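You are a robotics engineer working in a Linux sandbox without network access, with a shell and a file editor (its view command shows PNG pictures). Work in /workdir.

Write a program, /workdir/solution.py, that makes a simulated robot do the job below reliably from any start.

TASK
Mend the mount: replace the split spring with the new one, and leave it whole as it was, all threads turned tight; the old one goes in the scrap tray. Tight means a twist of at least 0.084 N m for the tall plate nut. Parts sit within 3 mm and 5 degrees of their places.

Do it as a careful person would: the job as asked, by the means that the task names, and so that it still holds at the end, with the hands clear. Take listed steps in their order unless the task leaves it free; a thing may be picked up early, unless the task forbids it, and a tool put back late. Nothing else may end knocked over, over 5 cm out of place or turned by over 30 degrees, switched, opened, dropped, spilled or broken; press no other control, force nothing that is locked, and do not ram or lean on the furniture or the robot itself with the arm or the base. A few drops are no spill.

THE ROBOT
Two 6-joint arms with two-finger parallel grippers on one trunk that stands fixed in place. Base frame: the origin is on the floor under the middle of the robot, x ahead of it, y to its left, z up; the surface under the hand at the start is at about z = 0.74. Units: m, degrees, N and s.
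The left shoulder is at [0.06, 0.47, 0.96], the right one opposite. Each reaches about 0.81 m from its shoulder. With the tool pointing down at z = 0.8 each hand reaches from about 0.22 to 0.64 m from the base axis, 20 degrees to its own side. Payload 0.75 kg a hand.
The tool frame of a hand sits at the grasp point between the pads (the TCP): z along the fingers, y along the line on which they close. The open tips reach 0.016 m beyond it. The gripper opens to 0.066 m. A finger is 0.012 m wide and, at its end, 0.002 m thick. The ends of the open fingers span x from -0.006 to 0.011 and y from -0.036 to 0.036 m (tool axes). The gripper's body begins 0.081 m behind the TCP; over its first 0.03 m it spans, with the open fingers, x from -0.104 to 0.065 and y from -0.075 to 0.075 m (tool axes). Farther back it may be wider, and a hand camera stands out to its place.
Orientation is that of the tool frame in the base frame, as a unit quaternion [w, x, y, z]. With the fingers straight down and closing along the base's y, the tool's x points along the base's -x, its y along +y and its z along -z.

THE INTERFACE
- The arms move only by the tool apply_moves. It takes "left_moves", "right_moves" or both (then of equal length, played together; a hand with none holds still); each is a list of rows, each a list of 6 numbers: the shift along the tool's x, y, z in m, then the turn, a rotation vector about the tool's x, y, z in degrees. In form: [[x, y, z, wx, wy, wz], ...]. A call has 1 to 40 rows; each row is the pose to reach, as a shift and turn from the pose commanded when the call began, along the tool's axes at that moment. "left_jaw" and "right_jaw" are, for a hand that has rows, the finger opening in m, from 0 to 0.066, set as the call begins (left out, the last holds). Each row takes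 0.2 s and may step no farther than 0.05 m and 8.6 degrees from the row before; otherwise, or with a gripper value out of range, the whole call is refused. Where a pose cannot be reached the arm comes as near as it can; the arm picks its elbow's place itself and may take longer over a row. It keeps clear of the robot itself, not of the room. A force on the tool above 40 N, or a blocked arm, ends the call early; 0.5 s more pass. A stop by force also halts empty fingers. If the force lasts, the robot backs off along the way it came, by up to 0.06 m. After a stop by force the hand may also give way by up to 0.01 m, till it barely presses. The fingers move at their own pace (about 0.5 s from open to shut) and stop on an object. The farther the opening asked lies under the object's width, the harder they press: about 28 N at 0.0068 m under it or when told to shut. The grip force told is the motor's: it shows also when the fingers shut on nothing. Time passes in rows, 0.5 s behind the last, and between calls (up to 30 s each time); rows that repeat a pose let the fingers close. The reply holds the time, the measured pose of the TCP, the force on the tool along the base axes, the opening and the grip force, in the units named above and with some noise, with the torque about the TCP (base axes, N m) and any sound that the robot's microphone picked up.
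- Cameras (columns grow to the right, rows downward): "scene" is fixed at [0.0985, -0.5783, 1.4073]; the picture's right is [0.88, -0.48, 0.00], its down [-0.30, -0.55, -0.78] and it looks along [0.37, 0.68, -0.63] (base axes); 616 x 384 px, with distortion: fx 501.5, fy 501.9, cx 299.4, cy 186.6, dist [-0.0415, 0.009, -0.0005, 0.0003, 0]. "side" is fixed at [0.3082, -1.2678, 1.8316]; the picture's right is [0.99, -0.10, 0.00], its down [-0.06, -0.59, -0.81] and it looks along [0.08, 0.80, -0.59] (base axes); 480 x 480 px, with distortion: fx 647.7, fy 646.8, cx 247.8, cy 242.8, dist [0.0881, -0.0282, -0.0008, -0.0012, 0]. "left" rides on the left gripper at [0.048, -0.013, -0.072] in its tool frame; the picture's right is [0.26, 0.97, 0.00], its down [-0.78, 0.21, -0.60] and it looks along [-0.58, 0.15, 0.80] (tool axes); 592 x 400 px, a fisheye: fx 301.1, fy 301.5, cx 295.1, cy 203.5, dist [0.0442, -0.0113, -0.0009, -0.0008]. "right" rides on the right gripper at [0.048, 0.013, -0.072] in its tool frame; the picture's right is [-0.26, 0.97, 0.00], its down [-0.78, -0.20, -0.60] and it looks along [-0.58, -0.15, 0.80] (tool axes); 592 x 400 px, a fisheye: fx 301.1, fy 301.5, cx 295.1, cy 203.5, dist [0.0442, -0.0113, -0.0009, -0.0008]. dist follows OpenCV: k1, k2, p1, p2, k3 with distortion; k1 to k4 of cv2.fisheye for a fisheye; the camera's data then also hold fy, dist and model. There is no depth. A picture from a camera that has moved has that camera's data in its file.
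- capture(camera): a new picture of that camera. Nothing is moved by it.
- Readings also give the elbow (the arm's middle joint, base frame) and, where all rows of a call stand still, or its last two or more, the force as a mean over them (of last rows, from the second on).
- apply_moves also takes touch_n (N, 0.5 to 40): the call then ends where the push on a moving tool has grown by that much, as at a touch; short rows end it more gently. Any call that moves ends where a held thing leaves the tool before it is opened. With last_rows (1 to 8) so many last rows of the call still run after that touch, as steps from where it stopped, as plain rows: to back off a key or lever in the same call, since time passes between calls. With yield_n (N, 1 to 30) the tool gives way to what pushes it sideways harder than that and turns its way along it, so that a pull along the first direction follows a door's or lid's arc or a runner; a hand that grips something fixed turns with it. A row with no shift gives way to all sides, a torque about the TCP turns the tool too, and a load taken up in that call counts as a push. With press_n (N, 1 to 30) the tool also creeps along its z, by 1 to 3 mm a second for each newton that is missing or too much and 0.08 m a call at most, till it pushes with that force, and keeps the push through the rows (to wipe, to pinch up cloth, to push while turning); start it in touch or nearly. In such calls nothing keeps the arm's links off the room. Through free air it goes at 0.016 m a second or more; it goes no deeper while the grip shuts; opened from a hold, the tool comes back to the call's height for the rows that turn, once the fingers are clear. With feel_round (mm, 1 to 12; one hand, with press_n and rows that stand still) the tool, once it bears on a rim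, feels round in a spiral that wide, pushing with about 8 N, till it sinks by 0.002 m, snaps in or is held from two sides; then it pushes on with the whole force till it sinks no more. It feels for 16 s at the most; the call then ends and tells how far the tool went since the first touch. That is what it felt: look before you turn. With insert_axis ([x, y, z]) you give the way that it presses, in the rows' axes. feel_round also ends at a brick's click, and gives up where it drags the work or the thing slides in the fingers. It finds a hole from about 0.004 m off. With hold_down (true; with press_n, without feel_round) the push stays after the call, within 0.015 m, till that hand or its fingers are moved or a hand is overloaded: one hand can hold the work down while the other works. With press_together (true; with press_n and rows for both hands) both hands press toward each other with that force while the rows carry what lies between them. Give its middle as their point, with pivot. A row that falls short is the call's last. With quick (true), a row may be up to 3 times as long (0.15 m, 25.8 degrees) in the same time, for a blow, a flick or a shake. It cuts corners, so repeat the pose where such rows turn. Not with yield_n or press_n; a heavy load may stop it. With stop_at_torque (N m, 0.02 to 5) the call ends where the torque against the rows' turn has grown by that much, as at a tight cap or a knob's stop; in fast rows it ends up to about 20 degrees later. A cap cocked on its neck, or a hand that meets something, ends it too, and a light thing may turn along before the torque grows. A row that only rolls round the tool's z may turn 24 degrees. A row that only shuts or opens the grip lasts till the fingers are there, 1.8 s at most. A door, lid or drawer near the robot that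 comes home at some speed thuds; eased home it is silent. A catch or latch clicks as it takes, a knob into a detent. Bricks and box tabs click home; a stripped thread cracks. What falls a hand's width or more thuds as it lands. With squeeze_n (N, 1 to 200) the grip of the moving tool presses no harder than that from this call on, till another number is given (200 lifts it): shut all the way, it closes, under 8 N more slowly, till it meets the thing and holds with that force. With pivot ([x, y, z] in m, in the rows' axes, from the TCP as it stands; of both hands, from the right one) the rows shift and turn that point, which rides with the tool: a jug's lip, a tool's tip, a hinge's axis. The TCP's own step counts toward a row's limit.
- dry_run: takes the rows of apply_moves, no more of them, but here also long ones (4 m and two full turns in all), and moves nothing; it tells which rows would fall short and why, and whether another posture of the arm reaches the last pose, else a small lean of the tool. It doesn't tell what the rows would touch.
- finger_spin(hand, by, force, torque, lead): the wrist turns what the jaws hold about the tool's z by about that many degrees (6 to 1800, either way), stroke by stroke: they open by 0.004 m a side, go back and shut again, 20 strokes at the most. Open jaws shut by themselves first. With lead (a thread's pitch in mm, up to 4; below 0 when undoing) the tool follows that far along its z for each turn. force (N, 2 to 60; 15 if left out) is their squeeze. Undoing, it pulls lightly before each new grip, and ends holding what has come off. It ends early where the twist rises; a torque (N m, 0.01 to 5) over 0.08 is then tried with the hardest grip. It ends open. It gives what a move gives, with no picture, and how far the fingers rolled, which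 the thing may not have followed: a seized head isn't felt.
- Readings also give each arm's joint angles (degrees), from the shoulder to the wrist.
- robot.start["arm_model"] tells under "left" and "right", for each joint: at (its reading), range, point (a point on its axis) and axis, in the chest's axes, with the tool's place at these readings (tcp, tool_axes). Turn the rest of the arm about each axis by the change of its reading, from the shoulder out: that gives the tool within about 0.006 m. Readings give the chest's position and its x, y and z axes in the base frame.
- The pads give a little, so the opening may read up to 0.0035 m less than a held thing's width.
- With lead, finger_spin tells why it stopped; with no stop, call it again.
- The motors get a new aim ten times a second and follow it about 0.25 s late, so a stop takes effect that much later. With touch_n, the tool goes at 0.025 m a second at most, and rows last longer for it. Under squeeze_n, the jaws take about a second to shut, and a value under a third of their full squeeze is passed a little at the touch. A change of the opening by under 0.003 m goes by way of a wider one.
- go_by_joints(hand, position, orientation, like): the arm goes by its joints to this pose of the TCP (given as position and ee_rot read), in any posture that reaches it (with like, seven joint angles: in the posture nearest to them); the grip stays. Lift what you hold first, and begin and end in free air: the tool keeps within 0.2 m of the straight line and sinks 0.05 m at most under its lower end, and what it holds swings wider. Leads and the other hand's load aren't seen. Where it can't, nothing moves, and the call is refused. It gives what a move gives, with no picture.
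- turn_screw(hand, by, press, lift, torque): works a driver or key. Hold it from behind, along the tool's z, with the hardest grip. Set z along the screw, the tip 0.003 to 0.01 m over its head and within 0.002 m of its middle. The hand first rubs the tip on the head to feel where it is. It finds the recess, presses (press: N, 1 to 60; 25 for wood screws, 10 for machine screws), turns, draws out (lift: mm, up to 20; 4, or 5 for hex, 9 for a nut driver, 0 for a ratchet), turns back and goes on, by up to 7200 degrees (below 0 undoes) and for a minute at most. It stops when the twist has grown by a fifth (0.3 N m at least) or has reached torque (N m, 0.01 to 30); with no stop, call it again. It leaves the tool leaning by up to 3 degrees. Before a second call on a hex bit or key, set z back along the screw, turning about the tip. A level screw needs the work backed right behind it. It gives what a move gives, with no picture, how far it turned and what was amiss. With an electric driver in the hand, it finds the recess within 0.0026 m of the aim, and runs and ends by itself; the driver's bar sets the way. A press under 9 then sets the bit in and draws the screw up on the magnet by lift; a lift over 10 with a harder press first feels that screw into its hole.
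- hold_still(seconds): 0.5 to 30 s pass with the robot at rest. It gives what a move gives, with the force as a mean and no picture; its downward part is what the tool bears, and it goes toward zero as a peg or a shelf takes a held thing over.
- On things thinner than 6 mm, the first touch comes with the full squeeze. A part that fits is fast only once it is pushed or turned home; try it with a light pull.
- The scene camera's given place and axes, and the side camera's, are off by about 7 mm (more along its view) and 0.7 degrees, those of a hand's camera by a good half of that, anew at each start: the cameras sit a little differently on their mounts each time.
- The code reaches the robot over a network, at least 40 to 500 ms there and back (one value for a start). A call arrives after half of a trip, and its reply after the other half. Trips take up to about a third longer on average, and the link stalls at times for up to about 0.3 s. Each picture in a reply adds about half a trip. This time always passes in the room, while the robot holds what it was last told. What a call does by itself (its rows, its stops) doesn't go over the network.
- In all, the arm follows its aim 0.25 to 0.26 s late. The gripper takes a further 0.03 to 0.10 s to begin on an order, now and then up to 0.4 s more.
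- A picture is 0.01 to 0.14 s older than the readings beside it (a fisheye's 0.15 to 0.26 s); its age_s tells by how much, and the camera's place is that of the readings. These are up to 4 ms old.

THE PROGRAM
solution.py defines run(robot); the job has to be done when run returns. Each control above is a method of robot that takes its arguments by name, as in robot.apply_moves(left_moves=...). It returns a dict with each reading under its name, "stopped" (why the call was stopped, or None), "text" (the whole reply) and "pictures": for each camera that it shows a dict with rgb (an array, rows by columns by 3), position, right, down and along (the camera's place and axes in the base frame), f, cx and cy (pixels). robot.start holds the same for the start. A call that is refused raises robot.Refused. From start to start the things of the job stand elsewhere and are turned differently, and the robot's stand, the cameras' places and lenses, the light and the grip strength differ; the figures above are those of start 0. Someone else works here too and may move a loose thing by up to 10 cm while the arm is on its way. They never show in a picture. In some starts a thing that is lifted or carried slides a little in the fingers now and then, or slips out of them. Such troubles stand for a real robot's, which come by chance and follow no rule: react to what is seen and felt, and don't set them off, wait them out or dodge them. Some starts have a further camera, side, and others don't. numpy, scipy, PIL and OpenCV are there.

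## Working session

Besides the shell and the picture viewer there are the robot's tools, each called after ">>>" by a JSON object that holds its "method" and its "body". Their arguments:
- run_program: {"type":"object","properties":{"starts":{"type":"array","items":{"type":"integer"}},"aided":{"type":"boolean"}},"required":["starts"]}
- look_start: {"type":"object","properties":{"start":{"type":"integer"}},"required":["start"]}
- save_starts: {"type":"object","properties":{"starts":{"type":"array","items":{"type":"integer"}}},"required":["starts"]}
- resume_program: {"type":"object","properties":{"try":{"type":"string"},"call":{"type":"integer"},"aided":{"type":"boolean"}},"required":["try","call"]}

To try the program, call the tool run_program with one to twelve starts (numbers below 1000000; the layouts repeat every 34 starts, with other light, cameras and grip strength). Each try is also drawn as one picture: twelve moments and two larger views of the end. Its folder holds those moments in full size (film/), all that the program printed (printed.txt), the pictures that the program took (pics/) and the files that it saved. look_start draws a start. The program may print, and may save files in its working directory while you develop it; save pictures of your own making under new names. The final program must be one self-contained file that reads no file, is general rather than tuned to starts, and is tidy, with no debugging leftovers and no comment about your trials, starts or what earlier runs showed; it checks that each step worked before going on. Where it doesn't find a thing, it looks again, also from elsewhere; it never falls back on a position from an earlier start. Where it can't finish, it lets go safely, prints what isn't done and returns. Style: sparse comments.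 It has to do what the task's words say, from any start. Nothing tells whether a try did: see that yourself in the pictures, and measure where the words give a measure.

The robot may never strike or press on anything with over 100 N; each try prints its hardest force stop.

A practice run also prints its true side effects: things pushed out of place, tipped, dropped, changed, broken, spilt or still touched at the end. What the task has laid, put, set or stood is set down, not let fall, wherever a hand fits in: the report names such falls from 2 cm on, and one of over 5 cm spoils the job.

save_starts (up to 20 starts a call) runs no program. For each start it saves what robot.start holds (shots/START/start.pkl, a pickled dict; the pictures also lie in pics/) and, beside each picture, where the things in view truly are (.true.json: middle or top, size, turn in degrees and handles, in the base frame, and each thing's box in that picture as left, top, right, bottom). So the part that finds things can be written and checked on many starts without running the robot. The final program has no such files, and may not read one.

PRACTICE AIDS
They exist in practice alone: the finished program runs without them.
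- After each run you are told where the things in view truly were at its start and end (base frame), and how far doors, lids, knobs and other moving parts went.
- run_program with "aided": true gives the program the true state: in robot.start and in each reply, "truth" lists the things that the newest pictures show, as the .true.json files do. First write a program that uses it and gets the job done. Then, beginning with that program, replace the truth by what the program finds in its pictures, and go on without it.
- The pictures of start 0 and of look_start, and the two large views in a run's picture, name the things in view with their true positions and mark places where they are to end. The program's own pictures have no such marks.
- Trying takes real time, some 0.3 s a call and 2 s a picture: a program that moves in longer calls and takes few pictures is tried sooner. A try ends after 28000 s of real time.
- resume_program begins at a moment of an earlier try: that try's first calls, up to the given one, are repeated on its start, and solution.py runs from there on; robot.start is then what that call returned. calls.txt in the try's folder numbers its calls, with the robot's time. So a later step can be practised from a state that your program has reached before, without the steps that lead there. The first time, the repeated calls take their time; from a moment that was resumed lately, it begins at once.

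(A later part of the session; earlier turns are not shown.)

>>> {"method": "run_program", "body": {"starts": [0,14,1,3]}}

```text
start 0: the program ran to its end; ended at 152 s after 85 calls; force stops 1, the hardest at 40 N; side effects: sp nut2 is still touched; picture: runs/010_start0/film.png
truly, at the start (base frame, m): spring middle [0.54, -0.22, 0.763], turned -90.0 degrees; thick clamp plate middle [0.445, 0.066, 0.806], turned -90.0 degrees; thick clamp plate middle [0.445, -0.026, 0.806], turned -90.0 degrees; tall plate nut middle [0.425, 0.066, 0.814], turned -90.0 degrees; tall plate nut middle [0.465, 0.066, 0.814], turned -90.0 degrees; tall plate nut middle [0.425, -0.026, 0.814], turned -90.0 degrees; tall plate nut middle [0.465, -0.026, 0.814], turned -90.0 degrees; split spring middle [0.445, 0.02, 0.8], turned -90.0 degrees; scrap top [0.42, 0.27, 0.755], turned -90.0 degrees; scrap tray middle [0.42, 0.27, 0.765], turned -90.0 degrees; rocker spring mount middle [0.445, 0.02, 0.784], turned -90.0 degrees; spring job board middle [0.46, 0.02, 0.75], turned -90.0 degrees
truly, at the end (base frame, m): spring middle [0.54, -0.22, 0.763], turned -90.0 degrees; thick clamp plate middle [0.445, 0.065, 0.806], turned -90.0 degrees; thick clamp plate middle [0.444, -0.027, 0.806], turned -90.0 degrees; tall plate nut middle [0.425, 0.065, 0.814], turned -90.0 degrees; tall plate nut middle [0.465, 0.065, 0.814], turned -90.0 degrees; tall plate nut middle [0.424, -0.027, 0.822], turned -158.0 degrees; tall plate nut middle [0.464, -0.027, 0.814], turned -90.0 degrees; split spring middle [0.445, 0.019, 0.8], turned -90.0 degrees; scrap top [0.42, 0.27, 0.755], turned -90.0 degrees; rocker spring mount middle [0.445, 0.019, 0.784], turned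 -90.0 degrees; spring job board middle [0.46, 0.02, 0.75], turned -90.0 degrees; scrap tray middle [0.42, 0.27, 0.765], turned -90.0 degrees; spring leaflet middle [0.752, -0.044, 0.873], turned -90.0 degrees

#59 back [-0.46 -0.32 -0.6 ] q6 -109.5 lag 0.5 open 26.5 0.0 [-0.7, -0.5, -0.6] 0.0
#60 turn 2381 [-0.86  0.38  2.  ] q6 -168.8 lag -0.2 open 12.4 15.1 [-7.1, -8.6, 0.0] -0.01
#61 pull [-1.87 -1.12 12.25] q6 -169.0 lag 0.2 open 12.4 15.8 [-7.1, -7.8, -1.8] 0.07
  #63 look right at [-21.98 -49.08  98.36] corr [ 0.49 -0.07  0.01  0.04  0.02  0.18] 120/145 47/47 9/13 9/9 22/23 52/52 0/0 0.3s
  #65 look right at [-22.39 -48.41  97.14] corr [-0.1  -0.03  0.08  0.05 -0.04  0.12] 116/156 57/57 0/0 24/31 15/18 53/53 51/52 0.3s
  #72 look right at [-19.51 -46.08  89.32] corr [ 0.28  0.53 -0.02 -0.13 -0.11 -0.13] 90/133 58/58 0/0 23/31 21/26 53/53 52/52 0.3s
#72 hover [ 0.49 -0.08  3.82] q6 -138.8 lag -0.1 open 12.4 14.9 [-3.9, -3.9, -3.0] 0.02
#73 down [1.1  0.82 4.62] q6 -138.8 lag -0.1 open 12.4 15.0 [4.4, 5.8, -0.8] 0.02
#74 down [1.8  1.92 4.62] q6 -138.8 lag -0.1 open 12.4 15.5 [5.9, 6.8, 1.1] 0.01
#75 down [2.2  2.41 3.32] q6 -138.8 lag -0.0 open 12.4 15.4 [-1.3, -0.8, 0.4] 0.0
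#76 down [2.7  3.01 2.62] q6 -138.8 lag -0.0 open 12.4 15.5 [2.5, 3.9, 2.3] 0.01
  #77 look right at [-17.51 -43.43  86.94] corr [-0.21 -0.44 -1.18  0.03  0.22  0.03] 91/126 61/61 0/0 24/31 24/30 53/53 51/52 0.3s
#78 on [ 2.19  1.67 -0.66] q6 -78.9 lag 0.0 open 12.4 15.2 [1.0, 0.0, 0.6] -0.01
#79 on [2.59 1.97 0.04] q6 -18.9 lag 0.1 open 12.4 15.7 [1.9, 2.1, 2.8] -0.02
#80 on [ 2.49  1.67 -0.16] q6 41.0 lag 0.2 open 12.4 15.3 [-1.4, -1.7, 1.2] -0.01
   #81 apply_moves t=148.1 stopped=stopped in row 4 (right hand): the force on the tool passed its limit at 40 N (the readings are from after the stop); the commanded pose is now the measured one | stops so far: 1, the hardest at 40 N / stopped in row 4 (right hand): the force on the tool passed its limit at 40 N (the readings are from after the stop); the commanded pose is now the measured one
#81 on [ 0.78  0.48 -2.46] q6 62.8 lag 0.1 open 12.5 16.1 [1.0, 1.7, 0.2] -0.03
   #82 apply_moves t=149.7 stopped=None | stops so far: 1, the hardest at 40 N
#82 on [ 0.78  0.48 -2.86] q6 122.1 lag 0.9 open 12.4 15.4 [5.3, 7.6, 3.6] 0.05
  #83 look right at [-20.07 -45.97  83.77] corr [-0.85 -0.44  1.13 -0.01 -0.29 -0.36] 92/140 29/30 9/11 0/0 11/11 0/0 0/0 0.2s
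   #84 apply_moves t=151.7 stopped=None | stops so far: 1, the hardest at 40 N
#84 pull [-0.87 -0.76 -0.23] q6 122.0 lag 0.6 open 12.5 15.6 [4.4, 5.2, -17.1] 0.06
  #85 look right at [-19.97 -46.15  84.71] corr [ 0.91  0.61 -0.56 -0.02  0.01  0.27] 93/141 30/30 10/11 0/0 12/12 0/0 0/0 0.2s

start 14: the program ran to its end; ended at 120 s after 79 calls; force stops 0; side effects: sp nut2 is still touched; picture: runs/010_start14/film.png
truly, at the start (base frame, m): spring middle [0.49, -0.22, 0.763], turned -90.0 degrees; thick clamp plate middle [0.395, 0.066, 0.806], turned -90.0 degrees; thick clamp plate middle [0.395, -0.026, 0.806], turned -90.0 degrees; tall plate nut middle [0.375, 0.066, 0.814], turned -90.0 degrees; tall plate nut middle [0.415, 0.066, 0.814], turned -90.0 degrees; tall plate nut middle [0.375, -0.026, 0.814], turned -90.0 degrees; tall plate nut middle [0.415, -0.026, 0.814], turned -90.0 degrees; split spring middle [0.395, 0.02, 0.8], turned -90.0 degrees; scrap top [0.37, 0.27, 0.755], turned -90.0 degrees; scrap tray middle [0.37, 0.27, 0.765], turned -90.0 degrees; rocker spring mount middle [0.395, 0.02, 0.784], turned -90.0 degrees; spring job board middle [0.41, 0.02, 0.75], turned -90.0 degrees
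truly, at the end (base frame, m): spring middle [0.49, -0.22, 0.763], turned -90.0 degrees; thick clamp plate middle [0.394, 0.064, 0.806], turned -90.0 degrees; thick clamp plate middle [0.394, -0.028, 0.806], turned -90.0 degrees; tall plate nut middle [0.374, 0.065, 0.814], turned -90.0 degrees; tall plate nut middle [0.414, 0.064, 0.814], turned -90.0 degrees; tall plate nut middle [0.376, -0.023, 0.833], turned 45.0 degrees; tall plate nut middle [0.414, -0.028, 0.814], turned -90.0 degrees; split spring middle [0.394, 0.018, 0.8], turned -90.0 degrees; scrap top [0.37, 0.27, 0.755], turned -90.0 degrees; rocker spring mount middle [0.394, 0.018, 0.784], turned -90.0 degrees; spring job board middle [0.41, 0.02, 0.75], turned -90.0 degrees; scrap tray middle [0.37, 0.27, 0.765], turned -90.0 degrees; spring leaflet middle [0.704, 0.102, 0.873], turned -88.0 degrees
[-1.5, -0.8, -2.1] 0.0
#36 turn 2020 [ 0.95 -0.09  0.36] q6 -168.8 lag -0.5 open 12.3 23.8 [2.1, 4.1, -0.3] -0.01
  #38 look right at [-19.37 -44.94  82.67] corr [-0.52  0.75  0.23  0.03  0.15  0.23] 143/256 54/56 15/16 11/12 51/53 52/52 39/53 0/0 0.3s
nut 2020.120054389056 7.48961068235532 0.38840113279226784
#38 back [ 0.63  1.06 -0.44] q6 -49.5 lag 0.3 open 26.0 0.0 [0.6, 1.2, -1.5] -0.05
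#40 turn 2140 [-0.07  0.26  0.36] q6 -169.0 lag -0.2 open 12.3 25.0 [0.0, -1.3, 0.5] -0.01
#41 pull [-1.18 -1.34  6.27] q6 -169.4 lag 0.1 open 12.3 24.7 [-6.3, -9.7, -8.9] -0.02
#43 back [-1.08 -1.84 -2.97] q6 -49.8 lag 0.6 open 26.3 0.0 [7.6, 9.8, -0.8] 0.01
#47 turn 2260 [-2.88 -2.73 -2.07] q6 -169.9 lag -0.5 open 12.3 24.9 [5.0, 6.8, 0.5] -0.02
#48 pull [ 0.53  2.36 11.27] q6 -170.3 lag 0.3 open 12.3 24.7 [1.6, 2.6, -5.4] 0.03
  #50 look right at [-18.25 -42.05 102.9 ] corr [ 1.72  0.99 -0.97 -0.1   0.15 -3.39] 151/184 51/53 9/9 9/14 20/31 52/53 0/0 0.3s
  #52 look right at [-18.03 -41.14 105.72] corr [-0.3   0.12  0.72 -0.08  0.02  3.13] 143/188 112/115 0/0 30/42 0/30 51/52 50/56 0.3s
  #60 look right at [-20.12 -46.85  87.63] corr [-0.37  0.39  0.01  0.21  0.25 -3.02] 117/181 97/97 18/18 33/41 0/30 53/53 52/53 0.3s
#66 hover [0.11 0.55 3.73] q6 -143.1 lag 0.3 open 12.3 24.5 [7.2, 8.8, -2.0] 0.0
#67 down [1.12 1.63 3.83] q6 -143.1 lag 0.3 open 12.3 24.1 [7.1, 10.4, -0.2] -0.02
#68 down [1.33 2.23 3.33] q6 -143.1 lag 0.3 open 12.3 24.4 [6.4, 9.1, -0.6] -0.02
#69 down [1.84 2.92 2.93] q6 -143.1 lag 0.3 open 12.3 24.7 [4.3, 6.5, -0.1] -0.03
#70 down [1.85 3.12 2.03] q6 -143.1 lag 0.3 open 12.3 24.0 [4.5, 6.0, 1.0] -0.01
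  #71 look right at [-17.69 -43.14  87.69] corr [ 0.46 -0.26  0.16 -0.08 -0.03 -0.07] 115/171 87/93 9/9 33/41 0/30 52/52 50/53 0.3s
#72 on [2.6  2.06 1.39] q6 -82.9 lag 0.2 open 12.3 23.9 [-0.6, 0.0, -0.2] -0.02
#73 on [2.5  1.96 0.99] q6 -22.9 lag 0.2 open 12.3 24.5 [5.3, 6.2, -0.8] -0.06
#74 on [2.18 1.17 0.39] q6 36.7 lag 0.6 open 12.3 25.0 [1.7, 1.2, -0.8] 0.02
#75 on [1.78 0.87 0.49] q6 96.9 lag 0.4 open 12.3 24.3 [-1.3, -2.6, -0.2] 0.02
#76 on [2.28 0.96 0.59] q6 157.0 lag 0.3 open 12.3 24.4 [1.0, 1.3, -0.3] 0.03
  #77 look right at [-18.03 -45.01  85.93] corr [-0.31  0.03 -0.16  0.1  -0.36  0.37] 120/158 36/36 11/16 0/0 51/53 0/0 0/0 0.2s
#78 pull [0.38 2.02 6.13] q6 156.9 lag -0.0 open 12.3 24.7 [0.6, 1.2, -6.1] 0.01
  #79 look right at [-19.15 -44.62  90.93] corr [ 0.47 -0.64 -0.7   0.05  0.   -0.59] 125/163 36/36 14/17 0/0 49/53 0/0 0/0 0.2s

start 1: the program ran to its end; ended at 145 s after 92 calls; force stops 1, the hardest at 40 N; side effects: none; picture: runs/010_start1/film.png
truly, at the start (base frame, m): spring middle [0.54, -0.22, 0.763], turned -90.0 degrees; thick clamp plate middle [0.445, 0.066, 0.806], turned -90.0 degrees; thick clamp plate middle [0.445, -0.026, 0.806], turned -90.0 degrees; tall plate nut middle [0.425, 0.066, 0.814], turned -90.0 degrees; tall plate nut middle [0.465, 0.066, 0.814], turned -90.0 degrees; tall plate nut middle [0.425, -0.026, 0.814], turned -90.0 degrees; tall plate nut middle [0.465, -0.026, 0.814], turned -90.0 degrees; split spring middle [0.445, 0.02, 0.8], turned -90.0 degrees; scrap top [0.42, 0.27, 0.755], turned -90.0 degrees; scrap tray middle [0.42, 0.27, 0.765], turned -90.0 degrees; rocker spring mount middle [0.445, 0.02, 0.784], turned -90.0 degrees; spring job board middle [0.46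, 0.02, 0.75], turned -90.0 degrees; spring leaflet middle [0.765, 0.138, 0.873], turned -93.0 degrees
truly, at the end (base frame, m): spring middle [0.54, -0.22, 0.763], turned -90.0 degrees; thick clamp plate middle [0.442, 0.061, 0.806], turned -93.0 degrees; thick clamp plate middle [0.437, -0.031, 0.806], turned -93.0 degrees; tall plate nut middle [0.422, 0.062, 0.814], turned -93.0 degrees; tall plate nut middle [0.462, 0.06, 0.814], turned -93.0 degrees; tall plate nut middle [0.417, -0.03, 0.814], turned -93.0 degrees; tall plate nut middle [0.457, -0.032, 0.821], turned 109.0 degrees; split spring middle [0.44, 0.015, 0.8], turned -93.0 degrees; scrap top [0.42, 0.27, 0.755], turned -90.0 degrees; rocker spring mount middle [0.44, 0.015, 0.784], turned -93.0 degrees; spring job board middle [0.46, 0.02, 0.75], turned -90.0 degrees; scrap tray middle [0.42, 0.27, 0.765], turned -90.0 degrees; spring leaflet middle [0.765, 0.138, 0.873], turned -93.0 degrees
85 102.87] corr [ 5.42  3.99 -0.22  0.05 -0.26  1.18] 193/245 54/77 0/0 17/21 0/0 48/54 50/53 0.3s
  #65 look right at [ 23.28 -42.58 100.12] corr [ 0.07 -0.03  0.94  0.01  0.07  0.16] 233/287 44/59 0/0 16/21 0/0 50/56 52/52 0.3s
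  #73 look right at [ 21.36 -45.12  91.64] corr [-0.32 -0.24 -0.68 -0.07 -0.15 -0.31] 206/256 40/59 0/0 20/22 0/0 47/55 53/53 0.3s
#79 hover [1.39 0.44 6.35] q6 -142.4 lag -0.4 open 6.8 0.3 [-3.2, -6.0, 21.6] 0.01
#80 down [1.49 0.44 6.25] q6 -142.5 lag -0.2 open 6.8 0.5 [-0.1, 0.2, 24.6] -0.05
#81 down [1.79 0.54 6.15] q6 -142.5 lag -0.2 open 6.8 0.0 [12.5, 13.8, 33.9] 0.02
#82 down [1.79 0.64 6.05] q6 -142.5 lag -0.1 open 6.8 0.3 [11.1, 11.3, 34.5] -0.03
   #83 apply_moves t=135.0 stopped=stopped in row 1 (right hand): the force on the tool passed its limit at 40 N (the readings are from after the stop); the commanded pose is now the measured one | stops so far: 1, the hardest at 40 N / stopped in row 1 (right hand): the force on the tool passed its limit at 40 N (the readings are from after the stop); the commanded pose is now the measured one
#83 down [1.39 0.34 6.75] q6 -142.5 lag 0.0 open 6.8 0.0 [-3.9, -3.6, 3.4] 0.01
  #84 look right at [ 21.41 -45.81  91.64] corr [ 0.35  0.22 -0.6   0.09  0.06  0.05] 203/258 43/59 0/0 20/22 0/0 46/55 53/53 0.3s
   #85 apply_moves t=137.2 stopped=None | stops so far: 1, the hardest at 40 N
#85 on [2.94 0.85 6.35] q6 -83.0 lag 0.5 open 6.3 0.0 [-0.7, -2.3, 1.0] 0.04
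   #86 apply_moves t=138.9 stopped=None | stops so far: 1, the hardest at 40 N
#86 on [ 4.13 -0.05  8.55] q6 -22.9 lag 0.4 open 6.8 0.1 [1.4, 2.4, 1.5] -0.02
   #87 apply_moves t=140.3 stopped=None | stops so far: 1, the hardest at 40 N
#87 on [3.94 0.55 7.95] q6 37.2 lag 0.3 open 6.8 0.1 [2.4, 1.1, 0.6] -0.01
   #88 apply_moves t=141.9 stopped=None | stops so far: 1, the hardest at 40 N
#88 on [3.24 0.95 7.25] q6 97.4 lag 0.1 open 6.8 0.1 [4.9, 5.2, 2.9] -0.01
   #89 apply_moves t=143.3 stopped=None | stops so far: 1, the hardest at 40 N
#89 on [3.24 0.75 6.55] q6 157.3 lag 0.2 open 6.8 0.0 [6.4, 6.7, 3.5] -0.01
  #90 look right at [ 23.33 -45.66  93.54] corr [ 0.42 -0.06  1.5  -0.04 -0.16  0.46] 127/196 45/49 9/12 5/6 14/24 49/54 0/0 0.3s
   #91 apply_moves t=145.1 stopped=None | stops so far: 1, the hardest at 40 N
#91 pull [ 2.75  0.3  14.25] q6 157.3 lag -0.3 open 6.8 0.1 [-4.5, -4.7, -3.7] 0.03
  #92 look right at [ 22.52 -46.12  98.07] corr [ 0.1  -0.06 -1.67 -0.02  0.06 -0.42] 137/201 42/48 8/14 5/6 12/29 52/54 0/0 0.3s

start 3: the program ran to its end; ended at 147 s after 99 calls; force stops 0; side effects: sp nut3 is still touched; picture: runs/010_start3/film.png
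truly, at the start (base frame, m): spring middle [0.54, -0.22, 0.763], turned -90.0 degrees; thick clamp plate middle [0.445, 0.066, 0.806], turned -90.0 degrees; thick clamp plate middle [0.445, -0.026, 0.806], turned -90.0 degrees; tall plate nut middle [0.425, 0.066, 0.814], turned -90.0 degrees; tall plate nut middle [0.465, 0.066, 0.814], turned -90.0 degrees; tall plate nut middle [0.425, -0.026, 0.814], turned -90.0 degrees; tall plate nut middle [0.465, -0.026, 0.814], turned -90.0 degrees; split spring middle [0.445, 0.02, 0.8], turned -90.0 degrees; scrap top [0.42, 0.27, 0.755], turned -90.0 degrees; rocker spring mount middle [0.445, 0.02, 0.784], turned -90.0 degrees; spring job board middle [0.46, 0.02, 0.75], turned -90.0 degrees; scrap tray middle [0.42, 0.27, 0.765], turned -90.0 degrees
truly, at the end (base frame, m): spring middle [0.54, -0.22, 0.763], turned -90.0 degrees; thick clamp plate middle [0.443, 0.063, 0.806], turned -92.0 degrees; thick clamp plate middle [0.44, -0.029, 0.806], turned -92.0 degrees; tall plate nut middle [0.423, 0.064, 0.814], turned -92.0 degrees; tall plate nut middle [0.463, 0.062, 0.814], turned -92.0 degrees; tall plate nut middle [0.42, -0.028, 0.814], turned -92.0 degrees; tall plate nut middle [0.46, -0.037, 0.823], turned 51.0 degrees; split spring middle [0.442, 0.017, 0.8], turned -92.0 degrees; scrap top [0.42, 0.27, 0.755], turned -90.0 degrees; rocker spring mount middle [0.442, 0.017, 0.784], turned -92.0 degrees; spring job board middle [0.46, 0.02, 0.75], turned -90.0 degrees; scrap tray middle [0.42, 0.27, 0.765], turned -90.0 degrees; spring leaflet middle [0.752, 0.082, 0.873], turned -89.0 degrees
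5931016324365 -0.20810916266734125
#49 back [-0.81  0.09 -5.55] q6 -49.6 lag 0.5 open 26.5 0.3 [10.2, 10.3, 4.0] 0.01
#53 turn 2135 [-2.72  0.98 -3.05] q6 -169.3 lag -0.5 open 12.0 26.3 [10.6, 13.2, -0.2] 0.0
#54 pull [-3.22  0.68  2.75] q6 -169.5 lag 0.1 open 12.0 26.1 [-9.3, -8.6, -0.9] -0.02
#56 back [-0.71 -1.21 -4.28] q6 -49.9 lag 0.1 open 26.0 0.0 [14.3, 15.5, -2.7] 0.05
#60 turn 2255 [-6.6  -2.44  1.42] q6 -169.5 lag -0.3 open 12.3 25.5 [-0.9, 1.5, 1.7] -0.02
#61 pull [-6.1  -2.24  7.75] q6 -169.7 lag 0.1 open 12.3 26.5 [0.9, 3.8, 3.2] -0.04
#63 back [0.39 0.09 1.69] q6 -109.9 lag 0.1 open 26.0 0.1 [-1.7, -2.4, -3.2] -0.03
#67 turn 2315 [ 1.89 -1.2   3.19] q6 -169.4 lag -0.4 open 11.4 19.7 [0.4, 0.8, -2.7] -0.05
#68 pull [ 2.29 -0.6  14.35] q6 -169.8 lag 0.1 open 11.4 20.0 [-2.6, -2.6, 1.4] 0.0
  #70 look right at [ 25.38 -47.01  97.92] corr [ 4.29  0.93 -4.01 -0.17  0.07 -0.76] 190/253 63/79 0/0 18/20 0/0 50/54 50/52 0.3s
  #72 look right at [ 25.77 -46.29 102.78] corr [ 0.59  1.22  5.96  0.3  -0.56 -0.02] 212/262 44/59 4/4 13/16 0/0 29/34 54/54 0.3s
  #80 look right at [ 19.02 -47.7   82.45] corr [-0.75 -1.1  -6.33 -0.29  0.34 -0.04] 167/210 46/58 0/0 14/15 13/13 24/28 52/52 0.3s
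#86 hover [0.02 0.74 3.27] q6 -139.6 lag -0.0 open 11.3 20.4 [-7.2, -7.8, 0.8] -0.02
#87 down [-0.28 -0.06 -3.23] q6 -139.6 lag -0.1 open 11.3 20.3 [7.0, 6.1, 5.1] 0.03
#88 down [-0.08  0.14 -3.23] q6 -139.6 lag -0.1 open 11.3 20.1 [8.3, 8.1, 5.9] -0.01
#89 down [ 0.52  0.94 -3.13] q6 -139.6 lag -0.1 open 11.3 19.6 [6.6, 6.6, 7.7] -0.01
#90 down [ 0.82  1.24 -3.13] q6 -139.6 lag -0.1 open 11.3 19.6 [3.7, 3.6, 9.4] -0.01
  #91 look right at [ 19.91 -45.59  82.35] corr [-0.41 -0.3  -0.   -0.03 -0.09 -0.14] 168/213 49/58 1/1 13/15 0/0 21/27 52/52 0.3s
#92 on [ 1.91  1.05 -3.13] q6 -80.2 lag 0.5 open 11.3 19.9 [0.6, 0.4, 6.3] 0.04
#93 on [ 2.41  1.75 -3.33] q6 -20.3 lag 0.6 open 11.3 20.3 [-5.1, -4.8, 6.9] 0.03
#94 on [ 3.11  0.75 -3.13] q6 39.5 lag 0.7 open 11.4 19.8 [6.9, 5.7, 8.4] 0.06
#95 on [ 3.61  0.95 -3.03] q6 99.9 lag 0.3 open 11.3 19.9 [2.9, 1.7, 6.7] 0.02
#96 on [ 3.81  0.35 -3.33] q6 160.0 lag 0.3 open 11.3 20.5 [-3.9, -6.0, 4.9] 0.0
  #97 look right at [ 24.14 -46.12  82.6 ] corr [0.83 0.07 0.45 0.4  0.02 3.19] 122/183 49/53 3/5 9/11 0/0 50/51 0/0 0.2s
#98 pull [ 2.65 -1.   -2.58] q6 159.9 lag 0.0 open 11.3 19.6 [10.9, 11.0, 0.0] -0.03
  #99 look right at [ 22.51 -47.34  82.84] corr [ 0.35  0.21 -0.06 -0.11  0.09 -3.14] 122/159 51/54 2/4 11/12 0/0 50/51 0/0 0.3s
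```

```bash
cd /workdir && ls && wc -l src/*.py *.py && cat src/a_geometry.py src/b_model.py
```

```text
ba.py
common.py
dbg.py
dev.py
exp1.py
exp2.py
fing.py
geo.py
load.py
mk.sh
pics
runs
shots
solution.py
src
start0
t1.py
t2.py
t3.py
t4.py
tmp
tools.py
vis0.py
    73 src/a_geometry.py
    99 src/b_model.py
   231 src/c_vision.py
   181 src/d_arm.py
    54 src/e_job.py
    31 ba.py
    19 common.py
     8 dbg.py
    48 dev.py
    43 exp1.py
    28 exp2.py
    84 fing.py
    19 geo.py
     8 load.py
   756 solution.py
    19 t1.py
    17 t2.py
    20 t3.py
    35 t4.py
    35 tools.py
   142 vis0.py
  1950 total
"""Replace the split spring of the rocker mount.

Lengths are in mm and angles in degrees; poses are 4 x 4 matrices. The world frame is that
of the mount: origin on the board under the middle of the spring, y along the spring, z up.
"""
import cv2
import numpy as np
from scipy.optimize import lsq_linear
from scipy.spatial.transform import Rotation

UP = np.array([0.0, 0.0, 1.0])
DOWN = np.diag([-1.0, 1.0, -1.0])


class Trouble(Exception):
    """A step could not be done."""


# ---------------------------------------------------------------- geometry

def rot(vector):
    return Rotation.from_rotvec(np.asarray(vector, float), degrees=True).as_matrix()


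def rotvec(matrix):
    return Rotation.from_matrix(matrix).as_rotvec(degrees=True)


def pose(position=(0, 0, 0), rotation=np.eye(3)):
    T = np.eye(4)
    T[:3, :3], T[:3, 3] = rotation, position
    return T


def flat(x, y, z, yaw=0.0):
    return pose((x, y, z), rot(UP * yaw))


def inv(T):
    return pose(-T[:3, :3].T @ T[:3, 3], T[:3, :3].T)


def carry(T, points):
    return np.asarray(points, float) @ T[:3, :3].T + T[:3, 3]


def nudged(T, step):
    """T shifted by step[:3] and turned about its own origin by step[3:], in the outer axes."""
    step = np.asarray(step, float)
    return pose(T[:3, 3] + step[:3], rot(step[3:]) @ T[:3, :3])


def raised(T, height):
    return pose(T[:3, 3] + UP * height, T[:3, :3])


def gap(A, B):
    """The step that nudges A onto B."""
    return np.r_[B[:3, 3] - A[:3, 3], rotvec(B[:3, :3] @ A[:3, :3].T)]


def yaw_of(T):
    return np.degrees(np.arctan2(T[1, 0], T[0, 0]))


def wrap(angle, period=360.0):
    return (angle + period / 2) % period - period / 2


def norm(v):
    return np.linalg.norm(v, axis=-1)


# ---------------------------------------------------------------- what the things look like

COLOURS = dict(green=(112, 146, 122), wood=(186, 146, 98), rail=(88, 70, 68), steel=(135, 137, 140),
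               brass=(140, 118, 45), black=(38, 38, 46), red=(190, 45, 35))
BASE_TOP, RAIL_TOP, STUD_TOP, REST_TOP = 16.6, 46.0, 66.0, 9.0
SHEET, NUT_HEIGHT, PITCH = 6.0, 11.0, 1.25
STUDS = [(x, y) for y in (-46.0, 46.0) for x in (-20.0, 20.0)]


def shades(rgb):
    """Brightness and two colour contrasts, on a log scale so that the light matters little."""
    r, g, b = np.moveaxis(np.log(np.asarray(rgb, np.float32) + 15), -1, 0)
    return np.stack([(r + g + b) * 0.117, (r - g) * 1.8, ((r + g) / 2 - b) * 1.1], -1)


def box(half_x, half_y, x=0.0, y=0.0):
    return np.array([[-1, -1], [1, -1], [1, 1], [-1, 1]]) * [half_x, half_y] + np.array([x, y], float)


def polygon(sides, radius, x=0.0, y=0.0):
    a = np.arange(sides) * 2 * np.pi / sides
    return np.c_[np.cos(a), np.sin(a)] * radius + [x, y]


class Prism:
    """An upright convex prism, with points sampled along its (rounded) edges."""

    def __init__(self, stuff, outline, bottom, top, rounding=0.0, spacing=3.0):
        self.stuff, self.shade, self.rounding = stuff, shades(COLOURS[stuff]), rounding
        side = np.roll(outline, -1, 0) - outline
        out = np.c_[side[:, 1], -side[:, 0]] / norm(side)[:, None]
        self.faces = np.vstack([np.c_[out, np.zeros(len(out))], UP, -UP])
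        self.offsets = np.r_[(out * outline).sum(1), top, -bottom]
        mitre = out + np.roll(out, 1, 0)
        corners = outline - rounding * mitre / (mitre * out).sum(1)[:, None]
        levels = (top - rounding, bottom)
        edges = [(np.r_[a, z], np.r_[b, z]) for z in levels for a, b in zip(corners, np.roll(corners, -1, 0))]
        edges += [(np.r_[a, levels[0]], np.r_[a, levels[1]]) for a in corners if len(corners) <= 6]
        points, tangents = [], []
        for a, b in edges:
            n = max(1, int(norm(b - a) / spacing))
            points.append(a + (b - a) * (np.arange(n)[:, None] + 0.5) / n)
            tangents.append(np.tile((b - a) / norm(b - a), (n, 1)))
        self.points, self.tangents = np.vstack(points), np.vstack(tangents)

    def hit(self, origin, rays):
        """The distance along each ray to the prism; infinite where it misses."""
        slope = rays @ self.faces.T
        t = (self.offsets - self.faces @ origin) / np.where(abs(slope) < 1e-9, 1e-9, slope)
        enter, leave = np.where(slope < 0, t, 0).max(1), np.where(slope >= 0, t, np.inf).min(1)
        return np.where((enter < leave) & (enter > 0), enter, np.inf)


class Body:
    """A rigid thing. Its origin is the middle of its underside; a gripper closes along its y."""

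    def __init__(self, name, prisms, place=np.eye(4), size=None, period=180.0):
        self.name, self.prisms, self.pose = name, prisms, place
        self.size, self.period = np.array(size, float), period


def make_mount():
    prisms = [Prism('wood', box(84.5, 109.3), 0, BASE_TOP),
              Prism('rail', box(79.8, 15.8, 0, -46), BASE_TOP, RAIL_TOP, 1.0),
              Prism('rail', box(61.8, 12.8, 0, 46), BASE_TOP, RAIL_TOP, 1.0),
              Prism('rail', box(17.7, 17, 0, 75), BASE_TOP, 36.4, 1.0)]
    prisms += [Prism('steel', polygon(6, 5.4, s * x, y), RAIL_TOP, RAIL_TOP + 4, 0, 2)
               for x, y in ((68, -46), (53, 46)) for s in (-1, 1)]
    prisms += [Prism('steel', polygon(12, 4, x, y), RAIL_TOP, STUD_TOP - 1) for x, y in STUDS]
    return Body('mount', prisms, size=(170, 220, BASE_TOP), period=360.0)


def make_board():
    return Body('board', [Prism('green', box(170, 370, 15, 0), -11, 0, 0, 1e3)])


def make_sheet(name, stuff, length, width, place):
    return Body(name, [Prism(stuff, box(length / 2, width / 2), 0, SHEET, 0, 2.5)], place, (length, width, SHEET))


def make_nut(place):
    return Body('nut', [Prism('brass', polygon(6, 7.5), 0, NUT_HEIGHT, 0.3, 1.2)], place, (15, 13, NUT_HEIGHT), 60.0)


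def make_tray(place):
    return Body('tray', [Prism('red', box(75, 85), 0, 28, 2, 5)], place, (150, 170, 28))


# A finger in the tool frame, with y counted outward from its pad: convex pieces and sharp edges.
FINGER_PIECES = [
    [(-2.5, 0, 16.3), (8.6, 0, 16.3), (8.6, 2.4, 16.3), (-2.5, 2.4, 16.3),
     (19.5, 0, -39), (19.5, 25, -39), (-22, 5, -39), (-22, 25, -39)],
    [(19.5, 0, -39), (23, 20, -41), (23, 120, -41), (-40, 10, -70), (-40, 120, -70), (-20, 5, -36), (-20, 120, -36),
     (24, 0, -62), (26, 120, -62)]]
FINGER_EDGES = [((8.85, 3.15, 14), (14.61, 14.8, -14), 24), ((-2.07, 0.35, 14), (-17.99, 4.74, -30), 30),
                ((4.5, 0.22, 16.24), (-2.5, 0.22, 15.94), 10)]
TIP = 16.1
```

```bash
cd /workdir && cat src/c_vision.py
```

```text
# ---------------------------------------------------------------- seeing

def sample(image, uv, border=cv2.BORDER_REPLICATE):
    uv = np.asarray(uv, np.float32)
    return cv2.remap(image, uv[..., 0], uv[..., 1], cv2.INTER_LINEAR, borderMode=border)


def profiles(image, uv, normals, steps):
    """The image across each edge point, averaged a little along the edge."""
    along = np.c_[-normals[:, 1], normals[:, 0]]
    line = uv[:, None] + steps[None, :, None] * normals[:, None]
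    return sum(sample(image, line + k * along[:, None]) for k in (-1.5, -0.5, 0.5, 1.5)) / 4


def summit(values, steps):
    """Where each row peaks, between samples, and how high (0 for a peak at the row's end)."""
    best = values.argmax(1)
    j, rows = best.clip(1, len(steps) - 2), np.arange(len(best))
    a, b, c = values[rows, j - 1], values[rows, j], values[rows, j + 1]
    part = np.clip(0.5 * (a - c) / np.minimum(a - 2 * b + c, -1e-6), -1, 1)
    return steps[j] + (steps[1] - steps[0]) * part, np.where(best == j, b, 0)


class View:
    """A hand camera's picture. tool is the hand's pose in the world, eye the camera's in the hand."""

    def __init__(self, picture, tool, eye, opening):
        self.rgb = picture['rgb'].astype(np.float32)
        self.shades = shades(cv2.GaussianBlur(self.rgb, (0, 0), 0.6))
        self.focal, self.centre = np.array([picture['f'], picture['fy']]), np.array([picture['cx'], picture['cy']])
        self.lens = np.r_[picture['dist'][::-1], 1.0]
        self.tool, self.eye, self.opening = tool, eye, opening
        self.clear = self.unhidden()

    def pixels(self, q):
        r = np.hypot(q[..., 0], q[..., 1]) + 1e-9
        angle = np.arctan2(r, q[..., 2])
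        return q[..., :2] * (angle * np.polyval(self.lens, angle ** 2) / r)[..., None] * self.focal + self.centre

    def project(self, points):
        return self.pixels(carry(inv(self.tool @ self.eye), points))

    def rays(self, uv):
        xy = (uv - self.centre) / self.focal
        angle = d = norm(xy) + 1e-9
        for _ in range(6):
            angle = d / np.polyval(self.lens, angle ** 2)
        return np.c_[xy * (np.sin(angle) / d)[:, None], np.cos(angle)] @ (self.tool @ self.eye)[:3, :3].T

    def unhidden(self):
        """1 where the picture shows the scene, 0 on the fingers and at its rim."""
        clear = np.zeros(self.rgb.shape[:2], np.uint8)
        cv2.circle(clear, tuple(int(c) for c in self.centre), 330, 1, -1)
        clear[[0, -1]] = clear[:, [0, -1]] = 0
        part = np.linspace(0, 1, 12)[None, :, None]
        for side in (-1, 1):
            for piece in FINGER_PIECES:
                q = carry(inv(self.eye), (np.array(piece) + [0, self.opening / 2, 0]) * [1, side, 1])
                hull = cv2.convexHull((q[:, :2] / np.maximum(q[:, 2:], 0.5)).astype(np.float32))[:, 0]
                hull = np.c_[hull, np.ones(len(hull))]
                hull /= norm(hull)[:, None]
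                rim = (hull[:, None] * (1 - part) + np.roll(hull, -1, 0)[:, None] * part).reshape(-1, 3)
                cv2.fillPoly(clear, [self.pixels(rim).round().astype(np.int32)], 0)
        return cv2.erode(clear, np.ones((7, 7), np.uint8)).astype(np.float32)

    def shows(self, uv):
        return sample(self.clear, uv[None], cv2.BORDER_CONSTANT)[0] > 0.99

    def cast(self, bodies, uv):
        """The number of the prism that each pixel shows (-1 for none) and its distance."""
        origin, rays = (self.tool @ self.eye)[:3, 3], self.rays(uv)
        depth = np.array([prism.hit(carry(inv(b.pose), origin), rays @ b.pose[:3, :3])
                          for b in bodies for prism in b.prisms])
        return np.where(np.isfinite(depth.min(0)), depth.argmin(0), -1), depth.min(0)

    def outline(self, bodies, wanted):
        """The points of the wanted bodies' edges that show against another material."""
        prisms = [(b, prism) for b in bodies for prism in b.prisms]
        own = np.concatenate([np.full(len(p.points), k) for k, (b, p) in enumerate(prisms) if b in wanted])
        points = np.vstack([carry(b.pose, p.points) for b, p in prisms if b in wanted])
        tangents = np.vstack([p.tangents @ b.pose[:3, :3].T for b, p in prisms if b in wanted])
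        uv = self.project(points)
        along = (self.project(points + 0.1 * tangents) - uv) * 10
        distance = norm(points - (self.tool @ self.eye)[:3, 3])
        keep = self.shows(uv) & (norm(along) * distance > 0.3 * self.focal[0])
        own, points, uv, along, distance = (a[keep] for a in (own, points, uv, along, distance))
        normals = np.c_[along[:, 1], -along[:, 0]] / norm(along)[:, None]
        rounding = np.array([p.rounding for _, p in prisms])[own]
        bulge = rounding * self.focal[0] / distance
        aside = (bulge + 1.8)[:, None] * normals
        seen, depth = self.cast(bodies, np.vstack([uv + aside, uv - aside, uv]))
        ahead, behind, _ = seen.reshape(3, -1)
        flip = ahead == own
        normals[flip] *= -1
        inner, outer = np.where(flip, ahead, behind), np.where(flip, behind, ahead)
        shade = np.array([p.shade for _, p in prisms])
        contrast = shade[outer] - shade[own]
        keep = (inner == own) & (outer >= 0) & (norm(contrast) > 0.1)
        keep &= depth.reshape(3, -1)[2] > distance - 2.5 * rounding - 3
        owner = np.array([bodies.index(b) for b, _ in prisms])[own]
        return [a[keep] for a in (owner, points, uv + bulge[:, None] * normals, normals, contrast)]

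    def edge_offsets(self, uv, normals, contrast, reach):
        """How far along its normal each edge truly lies, and how much that counts.

        The edge is picked by colour, and placed by brightness where that shows a sharp step.
        """
        steps = np.arange(-reach - 1.5, reach + 1.51, 0.5)
        line = profiles(self.shades, uv, normals, steps)
        unit = contrast / norm(contrast)[:, None] ** 2
        rough, match = summit(((line[:, 6:] - line[:, :-6]) * unit[:, None]).sum(-1), steps[3:-3])
        steps = np.arange(-2.25, 2.3, 0.25)
        line = profiles(self.rgb, uv + rough[:, None] * normals, normals, steps)
        fine, sharp = summit(norm(line[:, 6:] - line[:, :-6]), steps[3:-3])
        offsets = rough + fine * (sharp > 6)
        found = (match > 0.25) & self.shows(uv + offsets[:, None] * normals)
        return offsets, found * np.where(sharp > 6, 1.0, min(1.0, (reach / 10) ** 2))

    def fit(self, bodies, slack, tool_slack=None, held=None, reaches=(12, 8, 5, 3, 3)):
        """Move the tool and the bodies till their edges lie on the picture's.

        slack gives, for each body whose edges count, how far it may shift and turn in its own
        axes (None: it is fixed). Returns each body's count of matched and of visible points.
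        """
        movers = [b for b in slack if slack[b] is not None]
        spread = np.concatenate([tool_slack or [1e-4] * 6] + [slack[b] for b in movers])
        moved = np.zeros(len(spread))
        for reach in reaches:
            owner, points, uv, normals, contrast = self.outline(bodies, slack)
            if not len(uv):
                return {b: (0, 0) for b in slack}
            offsets, found = self.edge_offsets(uv, normals, contrast, reach)
            plain = self.project(points)
            slope = np.stack([((self.project(points + 0.1 * e) - plain) * normals).sum(1) * 10 for e in np.eye(3)], 1)

            def rates(T):
                local = slope @ T[:3, :3]
                return np.c_[local, np.radians(np.cross(carry(inv(T), points), local))]

            A = np.hstack([-rates(self.tool)] + [rates(b.pose) * (owner == bodies.index(b))[:, None] for b in movers])
            step = np.zeros(len(spread))
            for scale in np.geomspace(reach / 2, reach / 6, 8):
                weight = found / (1 + ((offsets - A @ step) / scale) ** 2) / (2 * scale) ** 2
                step = np.linalg.solve(A.T @ (A * weight[:, None]) + np.diag(spread ** -2.0),
                                       A.T @ (weight * offsets) - moved / spread ** 2)
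            moved += step
            grip = inv(self.tool) @ held.pose if held else None
            self.tool = self.tool @ pose(step[:3], rot(step[3:6]))
            if held:
                held.pose = self.tool @ grip
            for b, s in zip(movers, step[6:].reshape(-1, 6)):
                b.pose = b.pose @ pose(s[:3], rot(s[3:]))
        matched = (found > 0) & (abs(offsets - A @ step) < 1.5)
        return {b: (int(matched[owner == bodies.index(b)].sum()), int((owner == bodies.index(b)).sum())) for b in slack}

    def likely_places(self, body, middle, radius, level=0.0, count=4):
        """Where a patch of the body's colour and outline lies on that level, the best first."""
        stuff, (length, width, height) = body.prisms[0].stuff, body.size
        palette = shades(list(COLOURS.values()))
        image = shades(cv2.GaussianBlur(self.rgb, (0, 0), 1.0))
        alike = norm(image[:, :, None] - palette).argmin(2) == list(COLOURS).index(stuff)
        cell = max(1.0, width / 24)
        axis = np.arange(-radius - length, radius + length, cell)
        x, y = np.meshgrid(axis + middle[0], axis + middle[1])
        uv = self.project(np.stack([x, y, np.full_like(x, level + 0.7 * height)], -1))
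        known = sample(self.clear, uv, cv2.BORDER_CONSTANT)
        alike = sample(alike.astype(np.float32), uv) * known
        n = int(0.8 * length / cell + 0.4 * width / cell) + 4
        u, v = np.meshgrid(np.arange(-n, n + 1) * cell, np.arange(-n, n + 1) * cell)
        yaws = np.arange(0, 180, 4.0 if width > 100 else 7.5) if body.period > 60 else [0.0]
        scores = []
        for a in np.radians(yaws):
            beyond = np.maximum(abs(u * np.cos(a) + v * np.sin(a)) - length / 2,
                                abs(v * np.cos(a) - u * np.sin(a)) - width / 2)
            shares = []
            for region in (beyond < 0, (beyond > cell) & (beyond < 5 * cell)):
                kernel = (region / region.sum()).astype(np.float32)
                shares.append(cv2.filter2D(alike, -1, kernel) / np.maximum(cv2.filter2D(known, -1, kernel), 0.6))
            scores.append(shares[0] - shares[1])
        best, turn = np.max(scores, 0), np.argmax(scores, 0)
        best[np.hypot(x - middle[0], y - middle[1]) > radius] = 0
        places = []
        while len(places) < count and best.max() > 0.2:
            k = np.unravel_index(best.argmax(), best.shape)
            places.append(flat(x[k], y[k], level, yaws[turn[k]]))
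            best[np.hypot(x - x[k], y - y[k]) < 0.6 * width] = 0
        return places


def find_eye(picture, side):
    """The camera's pose in the tool frame, from the edges of the wide open fingers."""
    s = 1 if side == 'right' else -1
    axes = np.array([[-0.2563 * s, 0.9666, 0], [-0.7759, -0.2055 * s, -0.5964], [-0.5765, -0.1531 * s, 0.8026]]).T
    nominal = pose((48.25, 12.87 * s, -72.8), Rotation.from_matrix(axes).as_matrix())
    view = View(picture, np.eye(4), nominal, 66.0)
    points, tangents, inside = [], [], []
    for mirror in np.array([[1, -1, 1], [1, 1, 1]]):
        for a, b, n in FINGER_EDGES:
            points.append((np.linspace(a, b, n) + [0, 33, 0]) * mirror)
            tangents.append(np.tile(np.subtract(b, a) * mirror * 0.01, (n, 1)))
            inside.append(np.tile(np.array([3, 34, -2]) * mirror, (n, 1)))
    points, tangents, inside = np.vstack(points), np.vstack(tangents), np.vstack(inside)
    uv = view.project(points)
    normals = (view.project(points + tangents) - uv)[:, ::-1] * [1, -1]
    normals *= (np.sign(((uv - view.project(inside)) * normals).sum(1)) / norm(normals))[:, None]
    grey = view.rgb.mean(2)
    soft = np.log(cv2.GaussianBlur(grey, (0, 0), 1.5) + 20)
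    shifts = np.mgrid[-11:12, -11:12, -13:14].reshape(3, -1).T
    trial = view.project(points[None] - shifts[:, None])
    rise = sample(cv2.Sobel(soft, -1, 1, 0), trial) * normals[:, 0] + sample(cv2.Sobel(soft, -1, 0, 1), trial) * normals[:, 1]
    x = np.r_[shifts[rise.clip(-1, 1.5).mean(1).argmax()], 0.0, 0.0, 0.0]

    def across(x):
        view.eye = nudged(nominal, x)
        return (view.project(points) * normals).sum(1)

    prior = np.array([4, 4, 4, 0.3, 0.3, 0.3]) ** -2.0
    for reach in (5, 5, 3, 2, 2, 2):
        A = np.stack([across(x + 0.01 * e) - across(x) for e in np.eye(6)], 1) / 0.01
        uv = view.project(points)
        steps = np.arange(-reach - 1.5, reach + 1.51, 0.5)
        line = profiles(np.log(grey + 20), uv, normals, steps)
        rough, contrast = summit(line[:, 6:] - line[:, :-6], steps[3:-3])
        steps = np.arange(-2.25, 2.3, 0.25)
        line = profiles(grey, uv + rough[:, None] * normals, normals, steps)
        fine, sharp = summit(line[:, 6:] - line[:, :-6], steps[3:-3])
        weight = ((contrast > 0.2) & (sharp > 6)) / (1 + ((rough + fine) * 5 / reach) ** 2) / 0.3 ** 2
        x += np.linalg.solve(A.T @ (A * weight[:, None]) + np.diag(prior), A.T @ (weight * (rough + fine)) - prior * x)
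    return nudged(nominal, x), float((weight > 5).mean())
```

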